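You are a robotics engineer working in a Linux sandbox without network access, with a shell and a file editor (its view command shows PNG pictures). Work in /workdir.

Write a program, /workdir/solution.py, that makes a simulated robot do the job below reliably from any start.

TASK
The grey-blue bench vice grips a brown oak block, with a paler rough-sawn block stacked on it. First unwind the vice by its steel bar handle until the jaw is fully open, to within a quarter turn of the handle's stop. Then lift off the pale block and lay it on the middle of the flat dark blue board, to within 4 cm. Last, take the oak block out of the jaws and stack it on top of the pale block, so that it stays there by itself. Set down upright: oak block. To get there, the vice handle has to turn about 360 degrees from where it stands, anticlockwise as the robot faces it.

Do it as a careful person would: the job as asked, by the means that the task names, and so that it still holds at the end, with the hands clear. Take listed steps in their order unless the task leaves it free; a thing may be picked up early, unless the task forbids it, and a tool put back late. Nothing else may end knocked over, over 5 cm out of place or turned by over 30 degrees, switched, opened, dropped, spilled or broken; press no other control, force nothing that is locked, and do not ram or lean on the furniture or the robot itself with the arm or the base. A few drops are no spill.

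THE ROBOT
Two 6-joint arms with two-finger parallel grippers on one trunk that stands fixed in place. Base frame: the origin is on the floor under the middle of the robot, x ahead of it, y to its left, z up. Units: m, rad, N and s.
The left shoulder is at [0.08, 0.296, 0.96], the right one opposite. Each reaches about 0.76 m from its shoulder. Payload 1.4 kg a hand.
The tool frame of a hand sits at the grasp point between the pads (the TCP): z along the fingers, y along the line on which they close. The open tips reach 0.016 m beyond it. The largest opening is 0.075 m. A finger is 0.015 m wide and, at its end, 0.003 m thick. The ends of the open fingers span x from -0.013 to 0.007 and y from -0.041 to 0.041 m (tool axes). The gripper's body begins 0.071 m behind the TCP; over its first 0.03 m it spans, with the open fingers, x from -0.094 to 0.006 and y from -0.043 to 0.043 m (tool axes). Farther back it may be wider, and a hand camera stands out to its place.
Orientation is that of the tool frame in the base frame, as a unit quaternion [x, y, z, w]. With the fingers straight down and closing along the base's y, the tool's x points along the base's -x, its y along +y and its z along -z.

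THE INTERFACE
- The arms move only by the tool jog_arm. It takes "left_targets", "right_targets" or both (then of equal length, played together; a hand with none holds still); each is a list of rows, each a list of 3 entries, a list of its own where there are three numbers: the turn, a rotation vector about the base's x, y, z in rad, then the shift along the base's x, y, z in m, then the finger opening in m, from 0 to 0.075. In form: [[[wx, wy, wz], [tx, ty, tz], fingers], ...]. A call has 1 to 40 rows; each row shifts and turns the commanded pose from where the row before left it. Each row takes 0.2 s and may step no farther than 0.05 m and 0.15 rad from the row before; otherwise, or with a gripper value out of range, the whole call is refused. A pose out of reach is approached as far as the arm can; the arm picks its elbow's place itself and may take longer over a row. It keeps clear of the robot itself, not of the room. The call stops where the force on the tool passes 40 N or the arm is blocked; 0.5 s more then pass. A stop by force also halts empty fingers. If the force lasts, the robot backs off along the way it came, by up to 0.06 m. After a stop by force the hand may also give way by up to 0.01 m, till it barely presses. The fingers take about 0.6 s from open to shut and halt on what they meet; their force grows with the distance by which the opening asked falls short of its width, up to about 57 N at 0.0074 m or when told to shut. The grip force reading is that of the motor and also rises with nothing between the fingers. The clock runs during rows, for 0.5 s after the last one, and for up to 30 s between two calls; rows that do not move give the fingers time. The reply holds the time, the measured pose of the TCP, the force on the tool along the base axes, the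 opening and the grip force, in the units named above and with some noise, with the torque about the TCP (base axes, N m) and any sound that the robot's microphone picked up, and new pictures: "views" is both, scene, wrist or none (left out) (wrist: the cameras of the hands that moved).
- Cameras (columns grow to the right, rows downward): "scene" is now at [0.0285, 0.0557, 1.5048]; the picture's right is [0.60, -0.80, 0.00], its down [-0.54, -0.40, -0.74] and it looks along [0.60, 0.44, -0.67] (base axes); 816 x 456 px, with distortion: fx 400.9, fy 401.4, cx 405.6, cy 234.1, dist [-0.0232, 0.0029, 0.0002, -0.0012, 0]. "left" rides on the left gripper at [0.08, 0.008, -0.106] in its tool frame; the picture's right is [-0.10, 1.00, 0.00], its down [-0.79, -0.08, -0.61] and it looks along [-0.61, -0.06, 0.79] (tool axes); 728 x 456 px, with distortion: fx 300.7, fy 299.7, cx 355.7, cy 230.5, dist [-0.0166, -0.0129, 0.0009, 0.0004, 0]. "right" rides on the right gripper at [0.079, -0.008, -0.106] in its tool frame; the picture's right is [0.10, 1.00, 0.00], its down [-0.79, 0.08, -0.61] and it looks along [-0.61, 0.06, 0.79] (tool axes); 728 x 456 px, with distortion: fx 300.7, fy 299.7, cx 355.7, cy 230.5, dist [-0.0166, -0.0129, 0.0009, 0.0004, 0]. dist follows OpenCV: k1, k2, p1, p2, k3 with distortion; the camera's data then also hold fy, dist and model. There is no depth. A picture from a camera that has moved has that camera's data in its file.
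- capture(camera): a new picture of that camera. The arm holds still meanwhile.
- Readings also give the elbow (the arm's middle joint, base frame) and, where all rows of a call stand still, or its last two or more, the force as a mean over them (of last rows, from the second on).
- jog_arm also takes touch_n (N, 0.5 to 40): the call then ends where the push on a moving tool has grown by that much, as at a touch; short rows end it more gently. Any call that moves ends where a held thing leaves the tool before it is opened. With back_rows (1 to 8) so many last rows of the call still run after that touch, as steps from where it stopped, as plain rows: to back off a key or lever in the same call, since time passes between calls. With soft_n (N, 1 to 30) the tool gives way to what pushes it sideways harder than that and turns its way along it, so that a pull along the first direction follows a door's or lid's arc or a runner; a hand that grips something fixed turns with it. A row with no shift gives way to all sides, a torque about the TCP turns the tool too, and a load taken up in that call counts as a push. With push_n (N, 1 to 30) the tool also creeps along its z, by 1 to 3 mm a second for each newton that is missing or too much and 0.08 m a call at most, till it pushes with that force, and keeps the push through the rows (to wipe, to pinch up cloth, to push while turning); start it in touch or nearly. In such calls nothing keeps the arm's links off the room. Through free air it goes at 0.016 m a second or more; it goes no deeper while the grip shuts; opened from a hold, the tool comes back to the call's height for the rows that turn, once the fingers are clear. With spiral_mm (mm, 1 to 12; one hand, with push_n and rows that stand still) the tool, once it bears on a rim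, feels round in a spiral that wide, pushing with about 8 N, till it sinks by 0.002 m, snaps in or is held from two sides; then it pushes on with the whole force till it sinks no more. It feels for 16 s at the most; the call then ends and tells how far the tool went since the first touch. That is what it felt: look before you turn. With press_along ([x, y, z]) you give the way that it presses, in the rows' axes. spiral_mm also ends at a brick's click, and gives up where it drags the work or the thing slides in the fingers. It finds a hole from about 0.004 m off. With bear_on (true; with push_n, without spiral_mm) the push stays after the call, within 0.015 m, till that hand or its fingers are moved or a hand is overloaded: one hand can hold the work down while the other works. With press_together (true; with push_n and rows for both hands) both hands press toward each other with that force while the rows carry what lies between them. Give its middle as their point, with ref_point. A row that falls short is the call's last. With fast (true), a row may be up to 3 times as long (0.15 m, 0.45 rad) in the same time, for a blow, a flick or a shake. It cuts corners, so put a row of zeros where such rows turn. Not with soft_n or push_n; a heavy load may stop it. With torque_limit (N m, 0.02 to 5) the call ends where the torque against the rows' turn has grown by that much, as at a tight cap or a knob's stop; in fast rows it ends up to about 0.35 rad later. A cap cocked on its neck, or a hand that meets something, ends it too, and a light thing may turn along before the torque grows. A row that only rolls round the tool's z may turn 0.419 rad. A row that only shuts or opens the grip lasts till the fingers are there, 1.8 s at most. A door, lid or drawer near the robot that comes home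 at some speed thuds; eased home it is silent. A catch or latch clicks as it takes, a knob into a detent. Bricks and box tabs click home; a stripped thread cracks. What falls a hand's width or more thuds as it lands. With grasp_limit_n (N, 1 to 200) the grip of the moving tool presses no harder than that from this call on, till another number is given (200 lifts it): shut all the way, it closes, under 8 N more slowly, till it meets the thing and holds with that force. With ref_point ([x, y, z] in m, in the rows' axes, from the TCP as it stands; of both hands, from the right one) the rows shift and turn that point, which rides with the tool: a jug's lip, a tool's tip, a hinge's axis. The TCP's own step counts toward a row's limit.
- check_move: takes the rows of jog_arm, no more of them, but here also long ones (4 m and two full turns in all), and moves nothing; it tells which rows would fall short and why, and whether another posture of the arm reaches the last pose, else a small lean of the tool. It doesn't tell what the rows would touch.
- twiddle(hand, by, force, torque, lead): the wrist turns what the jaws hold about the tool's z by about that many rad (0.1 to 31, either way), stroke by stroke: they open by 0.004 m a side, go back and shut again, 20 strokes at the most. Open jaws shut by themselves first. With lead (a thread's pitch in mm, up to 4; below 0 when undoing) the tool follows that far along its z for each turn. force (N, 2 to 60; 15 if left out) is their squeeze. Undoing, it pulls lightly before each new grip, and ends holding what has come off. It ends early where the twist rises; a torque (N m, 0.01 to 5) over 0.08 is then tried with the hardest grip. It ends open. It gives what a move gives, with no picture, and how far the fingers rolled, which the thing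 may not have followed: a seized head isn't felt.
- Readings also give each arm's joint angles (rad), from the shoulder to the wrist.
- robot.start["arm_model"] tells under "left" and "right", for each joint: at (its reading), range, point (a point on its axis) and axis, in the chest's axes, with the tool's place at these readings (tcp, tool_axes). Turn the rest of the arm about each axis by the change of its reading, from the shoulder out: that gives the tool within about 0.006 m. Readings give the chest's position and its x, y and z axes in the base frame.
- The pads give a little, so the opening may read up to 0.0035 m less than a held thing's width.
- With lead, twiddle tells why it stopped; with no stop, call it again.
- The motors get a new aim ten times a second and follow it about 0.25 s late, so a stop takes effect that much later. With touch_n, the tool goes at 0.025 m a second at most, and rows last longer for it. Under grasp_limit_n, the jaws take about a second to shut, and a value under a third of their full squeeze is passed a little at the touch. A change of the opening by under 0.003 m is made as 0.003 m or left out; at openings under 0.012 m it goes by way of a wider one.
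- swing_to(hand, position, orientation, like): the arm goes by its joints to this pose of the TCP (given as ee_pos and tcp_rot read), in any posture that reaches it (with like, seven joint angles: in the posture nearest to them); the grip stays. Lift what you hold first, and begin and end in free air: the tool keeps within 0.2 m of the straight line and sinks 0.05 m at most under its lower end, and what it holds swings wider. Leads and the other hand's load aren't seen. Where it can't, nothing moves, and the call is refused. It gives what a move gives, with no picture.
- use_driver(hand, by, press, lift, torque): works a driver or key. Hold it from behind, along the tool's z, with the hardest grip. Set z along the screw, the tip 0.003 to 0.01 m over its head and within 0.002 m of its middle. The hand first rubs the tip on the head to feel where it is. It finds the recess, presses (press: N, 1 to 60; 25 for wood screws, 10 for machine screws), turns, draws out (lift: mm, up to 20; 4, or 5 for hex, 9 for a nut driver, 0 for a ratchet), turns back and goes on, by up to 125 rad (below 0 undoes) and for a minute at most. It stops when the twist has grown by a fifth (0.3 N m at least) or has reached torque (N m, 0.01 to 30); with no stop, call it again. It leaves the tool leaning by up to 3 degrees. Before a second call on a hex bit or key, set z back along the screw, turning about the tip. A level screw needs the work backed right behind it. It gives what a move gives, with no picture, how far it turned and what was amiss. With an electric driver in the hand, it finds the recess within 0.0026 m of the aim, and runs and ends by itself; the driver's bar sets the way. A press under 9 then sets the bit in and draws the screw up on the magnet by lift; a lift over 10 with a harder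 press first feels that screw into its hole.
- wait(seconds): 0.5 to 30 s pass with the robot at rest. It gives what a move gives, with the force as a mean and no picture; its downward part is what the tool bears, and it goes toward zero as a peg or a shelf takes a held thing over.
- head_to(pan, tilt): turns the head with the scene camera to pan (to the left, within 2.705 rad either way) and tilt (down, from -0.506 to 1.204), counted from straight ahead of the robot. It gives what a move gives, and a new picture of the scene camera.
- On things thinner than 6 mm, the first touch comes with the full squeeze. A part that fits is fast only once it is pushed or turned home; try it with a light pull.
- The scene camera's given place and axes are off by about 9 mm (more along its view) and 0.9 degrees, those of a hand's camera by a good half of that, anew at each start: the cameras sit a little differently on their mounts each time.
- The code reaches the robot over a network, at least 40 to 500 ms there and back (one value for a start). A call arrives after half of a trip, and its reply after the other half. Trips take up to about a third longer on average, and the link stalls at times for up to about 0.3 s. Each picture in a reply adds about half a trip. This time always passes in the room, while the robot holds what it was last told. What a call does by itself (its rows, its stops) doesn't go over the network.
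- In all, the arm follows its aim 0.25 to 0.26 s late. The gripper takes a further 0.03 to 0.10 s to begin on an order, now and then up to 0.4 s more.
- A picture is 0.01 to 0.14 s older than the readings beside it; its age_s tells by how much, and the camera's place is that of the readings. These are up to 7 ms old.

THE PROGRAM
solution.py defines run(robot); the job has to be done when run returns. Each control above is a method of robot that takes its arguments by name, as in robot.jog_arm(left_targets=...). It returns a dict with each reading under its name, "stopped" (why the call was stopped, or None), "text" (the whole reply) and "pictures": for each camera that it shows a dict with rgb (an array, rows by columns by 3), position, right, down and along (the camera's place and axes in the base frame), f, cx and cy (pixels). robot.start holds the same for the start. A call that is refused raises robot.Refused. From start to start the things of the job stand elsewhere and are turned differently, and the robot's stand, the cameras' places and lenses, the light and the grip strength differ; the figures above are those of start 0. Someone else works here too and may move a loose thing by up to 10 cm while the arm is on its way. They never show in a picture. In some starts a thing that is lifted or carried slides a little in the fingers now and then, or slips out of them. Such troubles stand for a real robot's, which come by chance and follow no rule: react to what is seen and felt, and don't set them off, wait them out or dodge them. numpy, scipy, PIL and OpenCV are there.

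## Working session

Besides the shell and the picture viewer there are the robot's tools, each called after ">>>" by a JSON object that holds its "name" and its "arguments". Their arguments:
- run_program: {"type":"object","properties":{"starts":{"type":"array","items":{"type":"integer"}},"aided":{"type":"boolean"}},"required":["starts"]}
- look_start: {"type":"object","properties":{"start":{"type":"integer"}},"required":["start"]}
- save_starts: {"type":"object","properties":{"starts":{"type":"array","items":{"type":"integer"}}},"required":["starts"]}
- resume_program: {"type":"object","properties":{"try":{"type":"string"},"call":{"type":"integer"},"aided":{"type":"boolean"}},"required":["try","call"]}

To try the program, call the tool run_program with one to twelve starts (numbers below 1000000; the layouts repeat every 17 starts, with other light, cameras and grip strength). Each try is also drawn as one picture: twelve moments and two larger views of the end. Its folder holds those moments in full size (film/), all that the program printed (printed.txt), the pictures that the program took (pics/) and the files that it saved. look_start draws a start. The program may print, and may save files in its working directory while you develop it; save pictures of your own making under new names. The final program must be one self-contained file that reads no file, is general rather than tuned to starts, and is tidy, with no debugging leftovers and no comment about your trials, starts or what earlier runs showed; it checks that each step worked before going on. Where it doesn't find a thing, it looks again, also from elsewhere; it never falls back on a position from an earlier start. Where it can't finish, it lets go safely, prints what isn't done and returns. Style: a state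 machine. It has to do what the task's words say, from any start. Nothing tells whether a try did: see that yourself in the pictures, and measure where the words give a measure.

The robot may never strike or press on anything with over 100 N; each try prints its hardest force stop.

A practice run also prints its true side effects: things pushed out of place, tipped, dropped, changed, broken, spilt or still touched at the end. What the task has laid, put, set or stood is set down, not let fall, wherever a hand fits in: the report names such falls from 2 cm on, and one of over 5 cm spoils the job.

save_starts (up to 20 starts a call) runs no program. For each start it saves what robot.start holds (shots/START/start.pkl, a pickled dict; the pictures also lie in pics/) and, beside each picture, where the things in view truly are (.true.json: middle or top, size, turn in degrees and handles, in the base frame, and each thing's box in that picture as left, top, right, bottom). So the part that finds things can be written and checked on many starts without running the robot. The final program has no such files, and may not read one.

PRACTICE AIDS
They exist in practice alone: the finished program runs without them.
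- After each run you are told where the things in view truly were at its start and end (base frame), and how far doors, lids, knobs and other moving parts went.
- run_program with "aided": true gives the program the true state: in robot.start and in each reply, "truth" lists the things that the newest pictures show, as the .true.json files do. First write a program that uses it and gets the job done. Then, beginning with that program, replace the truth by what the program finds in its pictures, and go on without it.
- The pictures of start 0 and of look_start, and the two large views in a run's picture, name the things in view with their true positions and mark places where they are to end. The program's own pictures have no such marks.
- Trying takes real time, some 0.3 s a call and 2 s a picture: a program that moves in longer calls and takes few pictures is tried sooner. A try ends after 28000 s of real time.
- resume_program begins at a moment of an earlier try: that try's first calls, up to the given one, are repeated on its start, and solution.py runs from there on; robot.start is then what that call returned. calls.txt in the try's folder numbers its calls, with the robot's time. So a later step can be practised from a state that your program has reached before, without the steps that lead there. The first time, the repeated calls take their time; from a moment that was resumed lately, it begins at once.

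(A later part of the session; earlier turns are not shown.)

```bash
cd /workdir && cat src/6_*.py
```

```text
# ---------------------------------------------------------------- planning grips and ways

AMPLE = 0.02
LIFT = 0.03
PULL_OUT = 0.028


def arm_balls(arm, tools, width):
    """Centres and radii of the spheres of the hand, and of those of the links, at these tool poses."""
    hand, frames = hand_balls(width), forward(arm.side, arm.joints(tools)[0])[1]
    links = np.concatenate([apply(frame, balls[:, :3]) for frame, balls in zip(frames, LINK_BALLS)], -2)
    return (apply(tools, hand[:, :3]), hand[:, 3]), (links, np.concatenate(LINK_BALLS)[:, 3])


def ease(arm, tools, width, obstacles, leeway=0.0):
    """The lesser (m, up to AMPLE) of the arm's spare reach and its gap to the obstacles at each tool pose.

    The nearer to the fingertips, the better the hand's place is known, and the more a gap counts.
    """
    result = np.minimum(arm.joints(tools)[1] + leeway, AMPLE)
    within = np.flatnonzero(result > 0)
    counts = np.interp(hand_balls(width)[:, 2], (-0.1, -0.05, -0.005), (1.0, 2.0, 4.0))
    for some in np.array_split(within, 1 + len(within) // 2000):
        (hand, hand_radii), (links, link_radii) = arm_balls(arm, tools[some], width)
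        room, middles = (gaps(links, obstacles) - link_radii).min(1), hand.mean(1)
        for solid in obstacles:
            near = solid.distance(middles) < 0.17
            room[near] = np.minimum(room[near], ((solid.distance(hand[near]) - hand_radii) * counts).min(1))
        result[some] = np.minimum(result[some], room)
    return result


def free_way(arm, goal, obstacles):
    """Poses that take the empty hand to the goal by its joints, round the obstacles."""
    ends = np.array([arm.joints(arm.aim)[0], arm.joints(goal)[0]])

    def curves(bends, count):
        t = np.linspace(0, 1, count)[:, None]
        bow = 6.75 * t * (1 - t) * ((1 - t) * bends[:, None, :6] + t * bends[:, None, 6:])
        return np.clip(ends[0] + t * (ends[1] - ends[0]) + bow, JOINT_LOW, JOINT_HIGH)

    def judge(bends, count=28):
        tools = arm.at_joints(curves(bends, count))
        (hand, hand_radii), (links, link_radii) = arm_balls(arm, tools, arm.opening)
        centres = np.concatenate([hand, links], -2)
        room = gaps(centres, obstacles) - np.r_[hand_radii, link_radii]
        wanted = np.minimum(0.04, np.min([room[:, [k]] + 0.25 * np.linalg.norm(centres - centres[:, [k]], axis=-1)
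                                          for k in (0, -1)], 0))
        lack = np.maximum(wanted - room, 0).max(-1)
        length = np.linalg.norm(np.diff(centres, axis=1), axis=-1).sum(1).mean(-1)
        return lack.max(1), 30 * lack.max(1) + 30 * lack.mean(1) + length + 0.05 * np.linalg.norm(bends, axis=1)

    random, crowd = np.random.default_rng(0), np.zeros((1, 12))
    for size in (0.4, 0.3, 0.2, 0.15, 0.1, 0.1, 0.05, 0.05) if judge(crowd)[0][0] > 0.004 else ():
        children = crowd[random.integers(len(crowd), size=60)]
        crowd = np.concatenate([crowd, children + size * random.normal(size=(60, 12)) * random.random((60, 1))])
        crowd = crowd[np.argsort(judge(crowd)[1])[:6]]
    if judge(crowd[:1], 80)[0][0] > 0.03:
        raise Trouble(f"there is no free way for the {arm.side} arm")
    tools = arm.at_joints(curves(crowd[:1], 200)[0])
    return paced(tools, 0.035, 0.13)


def paced(poses, step, turn):
    """Poses along a finely sampled way, at most about a step or a turn apart and closer near its ends."""
    cost = np.maximum(np.linalg.norm(np.diff(place_of(poses), axis=0), axis=1) / step,
                      np.linalg.norm(spin_between(poses[:-1], poses[1:]), axis=1) / turn)
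    run = np.r_[0.0, np.cumsum(cost)]
    t = np.linspace(0, 1, 3 + int(1.25 * run[-1]))[1:]
    return poses[np.minimum(np.searchsorted(run, run[-1] * (t - 0.25 * np.sin(2 * np.pi * t) / (2 * np.pi))), len(cost))]


@dataclass
class Grips:
    """Tool poses in a block's frame, the poses from which the hand comes to them, and how poorly they hold."""
    tools: np.ndarray
    standoffs: np.ndarray
    costs: np.ndarray


def end_grips(name):
    """Grips across a block's width from its -x end, nearer or farther from its middle, flat or steep."""
    heights = {"pale": (0.004, 0.011), "oak": (0.004, 0.016, 0.025)}[name]
    depths = {"pale": (0.0, 0.025, 0.045, 0.056, 0.064, 0.072), "oak": (0.0, 0.03, 0.053, 0.065)}[name]
    depth, height, pitch = grid(depths, heights, rad(np.r_[0:50:5, 50:81:10])).T
    tools = pose(np.c_[-depth, 0 * depth, height], pointing(0.0, pitch))
    hand = hand_balls(OPEN)
    fits = (SHAPES[name].distance(apply(tools, hand[:, :3])) - hand[:, 3]).min(1) > 0.008
    backs = tools[:, None] @ pose(grid([0.0], [0.0], -np.arange(0.05, 0.15, 0.005)))
    clear = SHAPES[name].distance(apply(backs, [(0.007, 0, 0.016)])[..., 0, :]) > 0.028
    costs = WEIGHTS[name] * (0.03 * depth + 0.2 * np.maximum(depth - 0.055, 0)) + 0.1 * height + 0.004 * abs(pitch - 0.8)
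    return Grips(tools[fits], backs[np.arange(len(tools)), clear.argmax(1)][fits], costs[fits])


GRIPS = {name: end_grips(name) for name in WEIGHTS}


def access(arm, world, name, places, rise=LIFT):
    """The ease of taking or leaving a block at each of these places with each of its grips."""
    grips, obstacles = GRIPS[name], world.obstacles(name)
    tools, standoffs = places[:, None] @ grips.tools, places[:, None] @ grips.standoffs
    stages = ((tools, 0.0), (shifted(tools, rise * UP), 0.003), (standoffs, 0.02),
              (shifted(tools, place_of(standoffs - tools) / 2), 0.015))
    result = np.minimum(np.min([arm.joints(stage)[1] + leeway for stage, leeway in stages], 0), AMPLE)
    for stage, leeway in stages:
        left = result > 0
        result[left] = np.minimum(result[left], ease(arm, stage[left], OPEN, obstacles, leeway))
    return result


def worth(eases):
    """What an ease is worth: 0 when it is ample, ever less as it shrinks, and -1 when it is gone."""
    return np.where(eases > 0.001, 0.4 * AMPLE * (1 - (AMPLE + 0.002) / (np.abs(eases) + 0.002)), -1.0)


def both_ways(places):
    return np.concatenate([places, places @ flat((0, 0, 0), np.pi)])


def either_way(worths):
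    """For places listed both ways round, the better worth of each pair."""
    return np.tile(worths.reshape(2, -1).max(0), 2)


def goals(world, name, purpose):
    """Places for a block on the board, on the pale block or aside, and what each falls short of the ideal."""
    height = SHAPES[name].half[2]
    if purpose == "lay":
        yaw, short = grid(rad(np.arange(0, 180, 6)), (0.0, 0.01, -0.01, 0.02, -0.02, 0.027, -0.027)).T
        middle = place_of(world.places["board"]) + (SHAPES["board"].half[2] + height) * UP
        places, costs = flat(middle, yaw) @ pose(np.outer(short, (1, 0, 0))), 0.3 * np.abs(short)
    elif purpose == "stack":
        skew, short = grid(rad([0, 6, -6, 12, -12]), (0.0, 0.01, -0.01, 0.02, -0.02, 0.03, -0.03)).T
        seats = flat(np.outer(short, (1, 0, 0)) + (SHAPES["pale"].half[2] + height) * UP, skew)
        places, costs = world.places["pale"] @ seats, 0.25 * np.abs(short) + 0.02 * np.abs(skew)
    else:
        depths = (-0.04, -0.02, 0.0, 0.02, 0.05, 0.09, 0.13, 0.18)
        u, v, yaw = grid(depths, np.arange(-0.21, 0.33, 0.03), rad(np.arange(0, 180, 15))).T
        places = flat(np.c_[u, v, 0 * u + height], yaw)
        places = world.vice @ places[apply(places, outline(name))[..., 0].min(1) > BENCH_EDGE - 0.012]
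        corners = apply(places, outline(name))
        room = np.minimum(gaps(corners, world.solids(name, "board") + moved(OFF_LIMITS, world.vice)),
                          gaps(corners, [world.solid("board")]) + 0.015).min(1)
        travel = np.linalg.norm(place_of(places - world.places[name]), axis=1)
        places, costs = places[room > 0.025], (0.1 * np.maximum(0.07 - room, 0) + 0.01 * travel)[room > 0.025]
    return both_ways(places), np.tile(costs, 2)


@dataclass
class Move:
    """An arm takes a block from start to goal with one of its grips; held is the tool's pose in the block's frame."""
    name: str
    arm: Arm
    start: np.ndarray
    grip: int
    goal: np.ndarray
    purpose: str

    def __post_init__(self):
        self.held, self.standoff = GRIPS[self.name].tools[self.grip], GRIPS[self.name].standoffs[self.grip]
        self.approach = np.linalg.norm(place_of(self.standoff - self.held))


def starts(world, name):
    """Where a block may be once it is gripped, how high it must rise, and what each of its grips costs there.

    A hand that comes askew turns the block as it closes. From the jaws the block is first drawn part way out.
    """
    if world.in_jaws(name):
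        place, rise = world.vice @ shifted(SEATS[name], (-jaw_travel(world.turned) / 2, 0, 0)), 0.055
        skews = rad([0.0, 3.5, -3.5])
        turns = flat((0, 0, 0), skews) @ pose((-PULL_OUT, 0, 0))
    else:
        place, rise, skews = world.places[name], LIFT, rad([0.0, 12.0, -12.0])
        turns = flat((-0.06, 0, 0), skews) @ pose((0.06, 0, 0))
    places = (both_ways(place[None])[:, None] @ turns).reshape(-1, 4, 4)
    along = place_of(inverse(world.places[name]) @ places[:, None] @ GRIPS[name].tools)[..., 0]
    misses = np.abs(along) > SHAPES[name].half[0] + 0.008
    return places, rise, GRIPS[name].costs + 0.06 * np.tile(np.abs(skews), 2)[:, None] + misses


def best_moves(world, arms, name, places):
    """For each of these places the worth of the best move of a block there, and its arm, start and grip."""
    froms, rise, costs = starts(world, name)
    table = []
    for arm in arms:
        taking = worth(access(arm, world, name, froms, rise)) - costs
        leaving = worth(access(arm, world, name, places)) if taking.max() > -0.5 else np.full((len(places), 1), -1.0)
        table.append(taking[None] + leaving[:, None])
    table = np.stack(table, 1)
    choice = np.unravel_index(table.reshape(len(places), -1).argmax(1), table.shape[1:])
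    return table.max((1, 2, 3)), [(arms[a], froms[s], g) for a, s, g in zip(*choice)]


def stacking_worth(world, arms, places):
    """How well the oak block could be stacked on the pale block, were that at each of these places."""
    seats = places @ pose((0, 0, SHAPES["pale"].half[2] + SHAPES["oak"].half[2]))
    later = World(world.vice)
    later.turned, later.places = world.turned, {name: world.places[name] for name in ("oak", "board")}
    shifts = (0.0, 0.015, -0.015, 0.03, -0.03)
    worths = [best_moves(later, arms, "oak", seats @ pose((shift, 0, 0)))[0] - 0.25 * abs(shift) for shift in shifts]
    return np.maximum(either_way(np.max(worths, 0)), -0.15)


def onward_worth(world, arm, name, spots, places, costs):
    """For each spot the worth of the arm's best move of a block from there to one of the places."""
    leaving = (worth(access(arm, world, name, places)) - costs[:, None]).max(0)
    if leaving.max() < -0.5:
        return np.full(len(spots), -1.0)
    return either_way((worth(access(arm, world, name, spots)) - GRIPS[name].costs + leaving).max(1))


def priced_goals(world, arms, name, purpose):
    places, costs = goals(world, name, purpose)
    if purpose == "lay":
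        costs = costs - stacking_worth(world, arms, places)
    return places, costs - costs.min()


def plan_move(world, arms, name, purpose):
    """The next move of a block toward its goal: straight there, or to a spot on the bench for a better grip."""
    places, costs = priced_goals(world, arms, name, purpose)
    worths, choices = best_moves(world, arms, name, places)
    options = list(zip(worths - costs, choices, places, [purpose] * len(places)))
    if purpose != "aside" and (worths - costs).max() < -0.01:
        spots, crowding = goals(world, name, "aside")
        worths, choices = best_moves(world, arms, name, spots)
        onward = np.max([onward_worth(world, arm, name, spots, places, costs) for arm in arms], 0)
        on_bench = world.places[name][2, 3] < world.vice[2, 3] + SHAPES[name].half[2] + 0.03
        onward = onward if on_bench else np.maximum(onward, -0.2)
        options += zip(worths - crowding + onward - 0.005, choices, spots, ["aside"] * len(spots))
    best, best_worth = None, -0.5
    for merit, (arm, start, grip), goal, aim in sorted(options, key=lambda option: -option[0])[:25]:
        if merit > best_worth:
            move = Move(name, arm, start, grip, goal, aim)
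            merit += carrying_way(world, move, shifted(start, LIFT * UP))[0] / 2
            if merit > best_worth + 0.001:
                best, best_worth = move, merit
    return best


def new_goal(world, arms, move):
    """Give a block that is in the hand the best goal that its grip allows, or else a spot aside."""
    for purpose in (move.purpose, "aside"):
        places, costs = priced_goals(world, arms, move.name, purpose)
        worths = worth(access(move.arm, world, move.name, places)[:, move.grip]) - costs
        if worths.max() > -0.5:
            move.goal, move.purpose = places[worths.argmax()], purpose
            return
    raise Trouble(f"there is no place within reach for the {move.name} block")


def carrying_way(world, move, start):
    """The worth of the best way, low and clear of things, for a held block to just over its goal, and its corners."""
    hover, obstacles = shifted(move.goal, LIFT * UP), world.obstacles(move.name)
    back = -unit((start @ move.held)[:3, 2] * (1, 1, 0))
    best_worth, best = -2.0, None
    for rise, draw, share in product((0.0, 0.02, 0.04, 0.06), (0.0, 0.04, 0.08, 0.12), (0.0, 0.35, 0.7, 1.0)):
        out = shifted(start, rise * UP + draw * back)
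        over = nudged(out, share * step_between(out, hover) * (1, 1, 0, 1, 1, 1))
        over[2, 3] = max(over[2, 3], hover[2, 3])
        blocks = polyline([start, out, over, hover], 0.015, 0.08)
        away = np.min([np.linalg.norm(place_of(blocks - end), axis=1) for end in (start, hover)], 0)
        room = gaps(apply(blocks, outline(move.name)), obstacles).min(1) + np.maximum(0.02 - 0.15 * away, 0)
        easy = np.minimum(ease(move.arm, blocks @ move.held, BLOCK_WIDTH, obstacles, 0.008), 0.75 * room).min()
        merit = worth(easy) - 0.04 * rise - 0.01 * draw - 0.001 * share
        if merit > best_worth:
            best_worth, best = merit, [start, out, over, hover]
    return best_worth, best
```

```bash
cd /workdir && cat src/7_*.py; cat dev/harness.py dev/inject.py
```

```text
# ---------------------------------------------------------------- the job

EXPECTED_TURN, LEAST_TURN = rad(360), rad(300)
WRIST_ROLL = rad(105)
SUPPORTS = {"lay": "board", "stack": "pale"}
MOST_STEPS, MOST_TROUBLES = 70, 10


class State(Enum):
    SURVEY = auto()
    UNWIND = auto()
    ASSESS = auto()
    PICK = auto()
    CARRY = auto()
    PLACE = auto()
    RECOVER = auto()
    GIVE_UP = auto()
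    END = auto()


class Job:
    """The state machine. Each state checks its own result and names the next state, or raises Trouble."""

    def __init__(self, robot):
        self.link = Link(robot)
        self.arms = [Arm(self.link, side) for side in ARM_BASE]
        self.world = self.turner = self.move = self.busy = self.doubted = None
        self.torque = 1.0
        self.undone = ["unwind the vice", "lay the pale block on the board", "stack the oak block on it"]
        self.troubles = []

    def run(self):
        state = State.SURVEY
        for step in range(MOST_STEPS + 1):
            if step == MOST_STEPS or len(self.troubles) >= MOST_TROUBLES:
                state = State.GIVE_UP
            state = self.step(state)
            if state is State.END:
                break

    def step(self, state):
        try:
            return getattr(self, state.name.lower())()
        except Trouble as trouble:
            self.troubles.append(str(trouble))
            print(f"{state.name.lower()}: {trouble}")
            return State.RECOVER if self.world else State.GIVE_UP

    # ------------------------------------------------------------ states

    def survey(self):
        """Find the vice, take the arms out of the view and look at the bench."""
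        pictures = self.link.readings["pictures"]
        for side in ARM_BASE:
            self.link.find_fingers(side, pictures[side])
        vice = find_vice(self.link.view("scene", pictures["scene"]))
        for pan in (0.0, 0.7, -0.7, 0.3):
            if vice is None:
                vice = find_vice(self.look(pan, 0.75))
        if vice is None:
            raise Trouble("the vice is not to be seen")
        self.world = World(vice)
        self.turner = max(self.arms, key=self.stroke_ease)
        self.share_bias((BENCH_HEIGHT - vice[2, 3]) * UP)
        self.park()
        view = self.face_bench()
        self.world.refit_vice(view)
        self.share_bias((BENCH_HEIGHT - self.world.vice[2, 3]) * UP)
        self.world.locate(view, "board")
        return State.UNWIND

    def unwind(self):
        """One stroke of the handle by its hub; strokes follow each other until the stop is felt."""
        world, arm = self.world, self.turner
        self.travel(arm, self.hub_grip(self.first_roll(), 0.05))
        self.take_bearings(arm)
        roll, self.busy = self.first_roll(), arm
        arm.move(self.hub_grip(roll, 0.03))
        arm.settle()
        self.grip(arm, self.hub_grip(roll), HUB_WIDTH)
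        before = self.roll_of(arm)
        rolls = np.linspace(roll, -WRIST_ROLL, 2 + int((roll + WRIST_ROLL) / 0.1))[1:]
        stopped = arm.follow([self.hub_grip(to, jaw_travel(roll - to)) for to in rolls], torque_limit=self.torque)
        world.turned += before - self.roll_of(arm)
        self.let_go(0.05)
        if stopped is None and world.turned < 1.5 * EXPECTED_TURN:
            return State.UNWIND
        if stopped is None or "torque" not in stopped:
            raise Trouble(f"the handle's stop was not felt: {stopped}")
        if world.turned < LEAST_TURN:
            self.torque = min(self.torque + 0.5, 2.0)
            raise Trouble(f"the handle stuck after {np.degrees(world.turned):.0f} degrees")
        world.unwound = True
        return State.ASSESS

    def assess(self):
        """With the hands out of the view, see where everything is and choose the next move."""
        world = self.world
        self.park()
        view = self.link.view("scene")
        world.see_bar(view, pose(), rad(np.arange(-45, 46, 5)))
        if world.turned < LEAST_TURN:
            world.unwound = False
            return State.UNWIND
        self.undone = self.undone[-2:]
        for name in ("board", "oak", "pale"):
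            self.find(name, view)
        laid = world.rests_on("pale", "board") and np.linalg.norm(world.offset("pale", "board")[:2]) < 0.03
        stacked = world.rests_on("oak", "pale")
        self.undone = ["lay the pale block on the board"] * (not laid) + ["stack the oak block on it"] * (not stacked)
        if not self.undone:
            print("The vice is open, the pale block lies on the board and the oak block stands on it.")
            return State.END
        name, purpose = ("oak", "stack") if laid else ("oak", "aside") if stacked else ("pale", "lay")
        self.move = plan_move(world, self.arms, name, purpose)
        if self.move is None:
            raise Trouble(f"no grip on the {name} block gets it to its place")
        return State.PICK

    def pick(self):
        """Go to the block, see that it is still there, grip it and lift it."""
        world, move, arm = self.world, self.move, self.move.arm
        self.travel(arm, move.start @ move.standoff)
        self.take_bearings(arm, move.name)
        self.busy = arm
        place = world.places[move.name]
        start = shifted(move.start, place[:3, 1] * (place[:3, 1] @ place_of(place - move.start @ move.held)))
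        arm.move(start @ move.standoff)
        arm.settle()
        self.grip(arm, start @ move.held, BLOCK_WIDTH)
        slack = place_of(inverse(start) @ place)[0]
        place = start @ pose((slack, 0, 0))
        if slack > 0.008:
            place = self.draw_out(arm, place)
        move.held = inverse(place) @ arm.tool
        arm.load_point = place_of(inverse(move.held))
        del world.places[move.name]
        arm.hold(4, weight=WEIGHTS[move.name])
        arm.move(shifted(arm.aim, LIFT * UP), 0.006)
        self.check_held()
        return State.CARRY

    def carry(self):
        """Take the block to just over its goal; if what it is to rest on has been moved, follow that."""
        world, move, arm = self.world, self.move, self.move.arm
        merit, corners = carrying_way(world, move, arm.aim @ inverse(move.held))
        if merit < -0.5:
            raise Trouble(f"there is no free way for the {move.name} block")
        for leg, tolerance in ((corners[:2], 0.008), (corners[2:], 0.003)):
            arm.run(paced(polyline([arm.aim, *(corner @ move.held for corner in leg)], 0.002, 0.01), 0.016, 0.07))
            arm.settle(tolerance)
            self.check_held()
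        view = self.link.view("scene")
        self.see_held(view)
        support = SUPPORTS.get(move.purpose)
        seen = world.search(view, support) if support else None
        if seen is not None and apart(seen, world.places[support]) > 0.015:
            world.places[support] = seen
            new_goal(world, self.arms, move)
            return State.CARRY
        return State.PLACE

    def place(self):
        """Line the block up over its goal, set it down, see that it is there and let go."""
        world, move, arm = self.world, self.move, self.move.arm
        tolerance = {"stack": (0.015, 0.006), "lay": (0.012, 0.012), "aside": (0.1, 0.1)}[move.purpose]
        for last in (False, False, True):
            arm.move(shifted(move.goal, LIFT * UP) @ move.held, 0.008)
            arm.settle()
            self.check_held()
            arm.move(move.goal @ move.held, 0.005)
            self.set_down(arm)
            self.see_held(self.link.view("scene"), resting=True)
            miss = place_of(inverse(move.goal) @ world.places[move.name])
            if last or (np.abs(miss[:2]) < tolerance).all():
                break
            arm.hold(4, weight=WEIGHTS[move.name])
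            arm.move(shifted(arm.aim, 0.02 * UP), 0.006)
        self.let_go(move.approach)
        return State.ASSESS

    def recover(self):
        self.free_hand()
        return State.ASSESS if self.world.unwound else State.UNWIND

    def give_up(self):
        for action in (self.free_hand, self.free_hand, self.park) if self.world else ():
            try:
                action()
            except Trouble as trouble:
                print(f"give_up: {trouble}")
        print("Not done: " + "; ".join(self.undone) + ".")
        return State.END

    # ------------------------------------------------------------ looking

    def look(self, pan, tilt):
        reply = self.link.call("head_to", pan=float(pan), tilt=float(np.clip(tilt, 0.0, 1.2)))
        return self.link.view("scene", reply["pictures"]["scene"])

    def face_bench(self, aside=0.0):
        way = apply(self.world.vice, [(0.1, 0.1 + aside, 0.03)])[0] - (0.0, 0.0, 1.5)
        return self.look(np.arctan2(way[1], way[0]), np.arctan2(-way[2], np.hypot(way[0], way[1])))

    def find(self, name, view):
        if self.world.locate(view, name):
            return
        found = any(self.world.locate(self.face_bench(aside), name) for aside in (0.25, -0.25))
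        self.face_bench()
        if not found:
            raise Trouble(f"the {name} piece is not to be seen")

    def share_bias(self, shift):
        """Most of the bias comes from the head's camera, and so holds for an arm that has not measured its own."""
        for arm in self.arms:
            if not arm.sighted:
                arm.rebias(np.r_[shift, 0.0, 0.0, 0.0])

    def take_bearings(self, arm, name=None):
        """Learn from the hand's camera where the hand is among the things, and exactly so beside its target."""
        world, view, read = self.world, self.link.view(arm.side), self.link.tool(arm.side)
        motion = read @ inverse(arm.tool)
        spread = np.repeat([0.012, 0.05], 3)
        whole = fit(view, moved(world.solids(), motion), place_of(read), spread, blurs=(10, 5, 2), tries=12)
        if whole.found < 0.35:
            raise Trouble(f"the {arm.side} hand's camera does not show what is expected")
        motion = whole.motion @ motion
        if name:
            motion = self.see_target(view, motion, name) @ motion
        else:
            world.see_bar(view, motion, rad(np.arange(-40, 41, 2)))
        arm.rebias(step_between(inverse(motion) @ read, read))
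        arm.sighted = True
        self.share_bias(arm.bias[:3])

    def see_target(self, view, motion, name):
        """The small motion that fits a block to the hand's picture. A doubt is left to the head's camera to settle."""
        last, others = self.world.places[name], moved(self.world.solids(name), motion)
        look = lambda spread, **search: best_fit(view, [SHAPES[name]], [motion @ last], spread, others, **search)
        place, near = look((0.004, 0.004, 0.003, 0.015, 0.015, 0.03), tries=4)
        other, far = look((0.035, 0.035, 0.003, 0.015, 0.015, 0.2), blurs=(12, 6, 2), tries=8)
        doubtful = near.found < 0.62 or (far.found > near.found + 0.08 and apart(place, other) > 0.015)
        if doubtful and (self.doubted is None or apart(self.doubted, last) > 0.01):
            self.doubted = last
            raise Trouble(f"the {name} block is not where it was")
        return near.motion if near.found > 0.55 else pose()

    def see_held(self, view, resting=False):
        """Measure how the block lies in the hand."""
        world, move = self.world, self.move
        guess = move.arm.tool @ inverse(move.held)
        guesses, spread = [guess], (0.01, 0.01, 0.006, 0.04, 0.04, 0.05)
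        if resting:
            drop, sight = move.goal[2, 3] - guess[2, 3], place_of(guess) - view.eye
            guesses = [level(shifted(guess, drop * way / way[2])) for way in (UP, sight)]
            guess, spread = guesses[0], (0.008, 0.008, 0.002, 0.02, 0.02, 0.04)
        place, best = best_fit(view, [SHAPES[move.name]], guesses, spread, world.solids(move.name), tries=4)
        world.places[move.name] = place if best.plausible else guess
        move.held = inverse(world.places[move.name]) @ move.arm.tool

    # ------------------------------------------------------------ moving

    def travel(self, arm, goal):
        others = [solid for other in self.arms if other is not arm for solid in arm_solids(other.side, other.tool)]
        arm.come_to()
        arm.trim = np.zeros(6)
        arm.run(free_way(arm, goal, self.world.obstacles() + others))

    def park(self):
        for arm in self.arms:
            if np.abs(arm.joints(arm.aim)[0] - PARKED[arm.side]).max() > 0.15:
                self.travel(arm, arm.at_joints(PARKED[arm.side]))

    def hub_grip(self, roll, back=0.0):
        return self.world.hub() @ pose((-0.007 - back, 0, 0), pointing(0.0, 0.0, roll)) @ pose((0.005, 0, 0))

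    def first_roll(self):
        """The roll at which the bar lies between the fingers, with as much as can be of the wrist's range ahead."""
        return WRIST_ROLL - (WRIST_ROLL - np.pi / 2 + self.world.slant) % np.pi

    def roll_of(self, arm):
        turn = turn_of(inverse(self.hub_grip(0.0)) @ arm.tool)
        return np.arctan2(turn[1, 0], turn[0, 0])

    def stroke_ease(self, arm):
        rolls = np.linspace(-WRIST_ROLL, WRIST_ROLL, 9)
        return arm.joints(np.array([self.hub_grip(roll, back) for roll in rolls for back in (0.0, 0.03)]))[1].min()

    def grip(self, arm, tool, width):
        arm.move(tool, 0.01)
        if not arm.settle():
            arm.relax()
        arm.hold(opening=0.0)
        if not arm.grips(width):
            raise Trouble(f"the fingers closed to {arm.width:.3f} m, not to {width:.3f} m")

    def draw_out(self, arm, place):
        """Slide the block part way out of the jaws and grip it nearer to its middle; returns where it then is."""
        held = inverse(place) @ arm.tool
        arm.move(self.move.start @ held, 0.006)
        arm.settle()
        place = flat((*place_of(arm.tool @ inverse(held))[:2], place[2, 3]), heading(self.move.start))
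        self.world.places[self.move.name] = place
        arm.relax()
        arm.hold(opening=OPEN)
        self.grip(arm, self.move.start @ self.move.held, BLOCK_WIDTH)
        return place

    def check_held(self):
        if not self.move.arm.grips(BLOCK_WIDTH):
            raise Trouble(f"the {self.move.name} block has left the hand")

    def set_down(self, arm, tries=5):
        """Hand the weight over to what is below, and press lightly until the hand sinks no farther."""
        arm.hold(5, weight=0.0)
        for _ in range(tries):
            height = arm.tool[2, 3]
            arm.move(shifted(arm.aim, -0.008 * UP), 0.004)
            if height - arm.tool[2, 3] < 0.003:
                return
        raise Trouble("nothing bears the block")

    def let_go(self, back):
        """Take the strain out of the working arm, open its fingers and draw them straight back."""
        arm = self.busy
        arm.weight = 0.0
        arm.relax()
        arm.hold(opening=OPEN)
        arm.come_to()
        stopped = arm.follow(line(arm.aim, arm.aim @ pose((0, 0, -back)), 0.01))
        if stopped and stopped != "out of reach":
            raise Trouble(f"the {arm.side} hand does not come free: {stopped}")
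        self.busy = None

    def free_hand(self):
        """Set down whatever the working hand still holds, and take the hand back."""
        arm = self.busy
        if arm is not None:
            if arm.weight and arm.grips(BLOCK_WIDTH):
                self.set_down(arm, 25)
            self.let_go(self.move.approach if self.world.unwound else 0.05)


def run(robot):
    Job(robot).run()

# ================================================================ dev harness (not part of the solution)
import pickle as _pk, sys as _sys, time as _time, traceback as _tb, copy as _copy
np.set_printoptions(precision=4, suppress=True, linewidth=200)
_LOG = {"views": [], "fits": [], "calls": [], "states": []}
_TRUE = {}
_NAMES = {"rough sawn block": "pale", "oak block": "oak", "door blank offcut": "board", "vice handle": "handle"}
_JOB = []
def _truth(rep):
    for x in rep.get("truth") or []:
        if x["name"] in _NAMES: _TRUE[_NAMES[x["name"]]] = x
def _tline():
    o = []
    for n in ("pale", "oak", "board"):
        if n in _TRUE: t = _TRUE[n]; o.append(f"{n}{t['centre']}y{t['yaw']:.0f}t{t['tilt']}")
    if "handle" in _TRUE: o.append(f"h{_TRUE['handle']['now']}")
    return " ".join(o)
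_call0 = Link.call
def _call(self, control, **a):
    rep = _call0(self, control, **a); _truth(rep)
    chain = "/".join(f.name for f in _tb.extract_stack()[:-1] if f.name not in ("run", "step", "_step", "follow", "<module>", "_run0", "_view", "_run_code", "_run_module_as_main"))
    chain = "/".join(chain.split("/")[-3:])
    s = f"  #{len(_LOG['calls'])+1} {control} {chain}"
    if control == "jog_arm":
        side = "left" if "left_targets" in a else "right"; arm = [x for x in _JOB[0].arms if x.side == side][0]
        e = step_between(arm.aim, arm.tool); r = self.readings
        s += f" {side[0]} n={len(a[side+'_targets'])} t={r['time_s']} p={place_of(arm.tool)} e={(e[:3]*1000).round()} {np.degrees(e[3:]).round()} w={arm.width} g={r[side+'_grasp_force']} F={r[side+'_ft_force']} M={r[side+'_moment']} m={arm.joints(arm.aim)[1]*1000:.0f}"
        ex = [l for l in rep["text"].split("\n") if not l.startswith(("left_", "right_", "chest", "head", "time_s", "stops so far", "left joints", "right joints"))]
        if ex or rep["stopped"]: s += f"\n      !! {rep['stopped']} {ex}"
    print(s)
    _LOG["calls"].append((control, a, {k: v for k, v in rep.items() if k != "pictures"}))
    return rep
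Link.call = _call
_view0 = Link.view
def _view(self, camera, picture=None):
    picture = picture or self.call("capture", camera=camera)["pictures"][camera]
    v = _view0(self, camera, picture); v.id = len(_LOG["views"]); j = _JOB[0]
    _LOG["views"].append(dict(camera=camera, fingers={s: f.__dict__ for s, f in self.fingers.items()}, pic={k: x for k, x in picture.items() if k != "rgb"}, jpg=cv2.imencode(".png", picture["rgb"])[1],
        readings={k: x for k, x in self.readings.items() if k != "pictures"}, truth=_copy.deepcopy(_TRUE), call=len(_LOG["calls"]), state=_LOG["states"][-1],
        world=_copy.deepcopy(j.world.__dict__) if j.world else None, bias={a.side: a.bias.copy() for a in j.arms},
        move={k: (x.side if k == "arm" else _copy.deepcopy(x)) for k, x in j.move.__dict__.items()} if j.move else None))
    if _TRUE: print("      truth", _tline())
    return v
Link.view = _view
_fit0 = fit
def fit(view, solids, pivot, spread, others=(), blurs=(4, 2, 1), **kw):
    view.id = getattr(view, "id", len(_LOG["views"]))
    f = _fit0(view, solids, pivot, spread, others, blurs, **kw)
    who = [x.name for x in _tb.extract_stack()[:-1] if x.name not in ("best_fit", "sight", "<listcomp>", "<genexpr>")][-1]
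    T = f.motion @ solids[0].frame; view.id = getattr(view, 'id', len(_LOG['views'])); s = f"      fit v{view.id} {who} "
    if len(solids) == 1:
        n = {"navy": "board"}.get(solids[0].colour, solids[0].colour)
        s += f"{n} {place_of(T)} y{np.degrees(heading(T)):.1f} t{np.degrees(tilt(T)):.1f}"
        if n in _TRUE: s += f" -true={((place_of(T) - _TRUE[n]['centre']) * 1000).round()}"
    d = np.r_[apply(f.motion, [pivot])[0] - pivot, spin_between(pose(), f.motion)]
    print(s + f" moved={(d[:3]*1000).round()} {np.degrees(d[3:]).round(1)} found={f.found:.2f} col={f.colour:.2f} n={f.edges} merit={f.merit:.2f}")
    _LOG["fits"].append(dict(view=view.id, who=who, solids=[x.__dict__ for x in solids], pivot=pivot, spread=spread, others=[x.__dict__ for x in others], blurs=blurs, result=f.__dict__))
    return f
_step0 = Job.step
def _step(self, state):
    if not _JOB: _JOB.append(self)
    _LOG["states"].append(state.name); t = _time.process_time()
    print("==", state.name)
    nxt = _step0(self, state); w = self.world
    if w: print(f"   -> {nxt.name} cpu={_time.process_time()-t:.1f} turned={np.degrees(w.turned):.0f} slant={np.degrees(w.slant):.0f}", " ".join(f"{a.side[0]}bias={(a.bias[:3]*1000).round()}{np.degrees(a.bias[3:]).round(1)}" for a in self.arms))
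    if nxt is State.PICK:
        m = self.move; g = m.held
        print(f"   MOVE {m.name} {m.arm.side} {m.purpose} d={-g[0,3]:.3f} h={g[2,3]:.3f} pitch={np.degrees(np.arcsin(-g[2,2])):.0f} goal={place_of(m.goal)} y{np.degrees(heading(m.goal)):.0f}")
    return nxt
Job.step = _step
_run0 = run
def run(robot):
    _truth(robot.start); _JOB.clear(); _TRUE.clear(); _truth(robot.start)
    for v in _LOG.values(): v.clear()
    try: _run0(robot)
    except Exception: _tb.print_exc(file=_sys.stdout)
    finally:
        _pk.dump(_LOG, open("log.pkl", "wb"))
        print(" " * 2600, "STATES", " ".join(s[:3] for s in _LOG["states"]), "| troubles:", [t[:60] for t in _JOB[0].troubles[:5]], len(_JOB[0].troubles), "| undone:", _JOB[0].undone)


# ================================================================ dev only: injected drops
_run1 = Arm.run
_DROPS = {"n": 0}
def _arm_run(self, aims, **kw):
    names = [f.name for f in _tb.extract_stack()]
    if names[-2] == "carry":
        j = _JOB[0]; key = (j.move.name, j.move.purpose)
        rnd = _DROPS.setdefault("rnd", np.random.default_rng(int(abs(j.world.vice[0, 3]) * 1e7)))
        n = _DROPS.get(j.move.name, 0)
        if n < _MOST[j.move.name] and len(aims) > 3 and rnd.random() < (0.3 if len(aims) < 12 else 1.0):
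            _DROPS[j.move.name] = n + 1
            k = max(1, int(len(aims) * rnd.random()))
            _run1(self, aims[:k], **kw)
            print(f"   INJECT {key} at {k}/{len(aims)} block at {place_of(self.tool @ inverse(j.move.held))}")
            self.weight = 0.0
            self.follow([self.aim], opening=OPEN)
            raise Trouble("injected drop")
    return _run1(self, aims, **kw)
Arm.run = _arm_run
_MOST = {"pale": 1, "oak": 1}
_run2 = run
def run(robot):
    _DROPS.clear(); _run2(robot)
```

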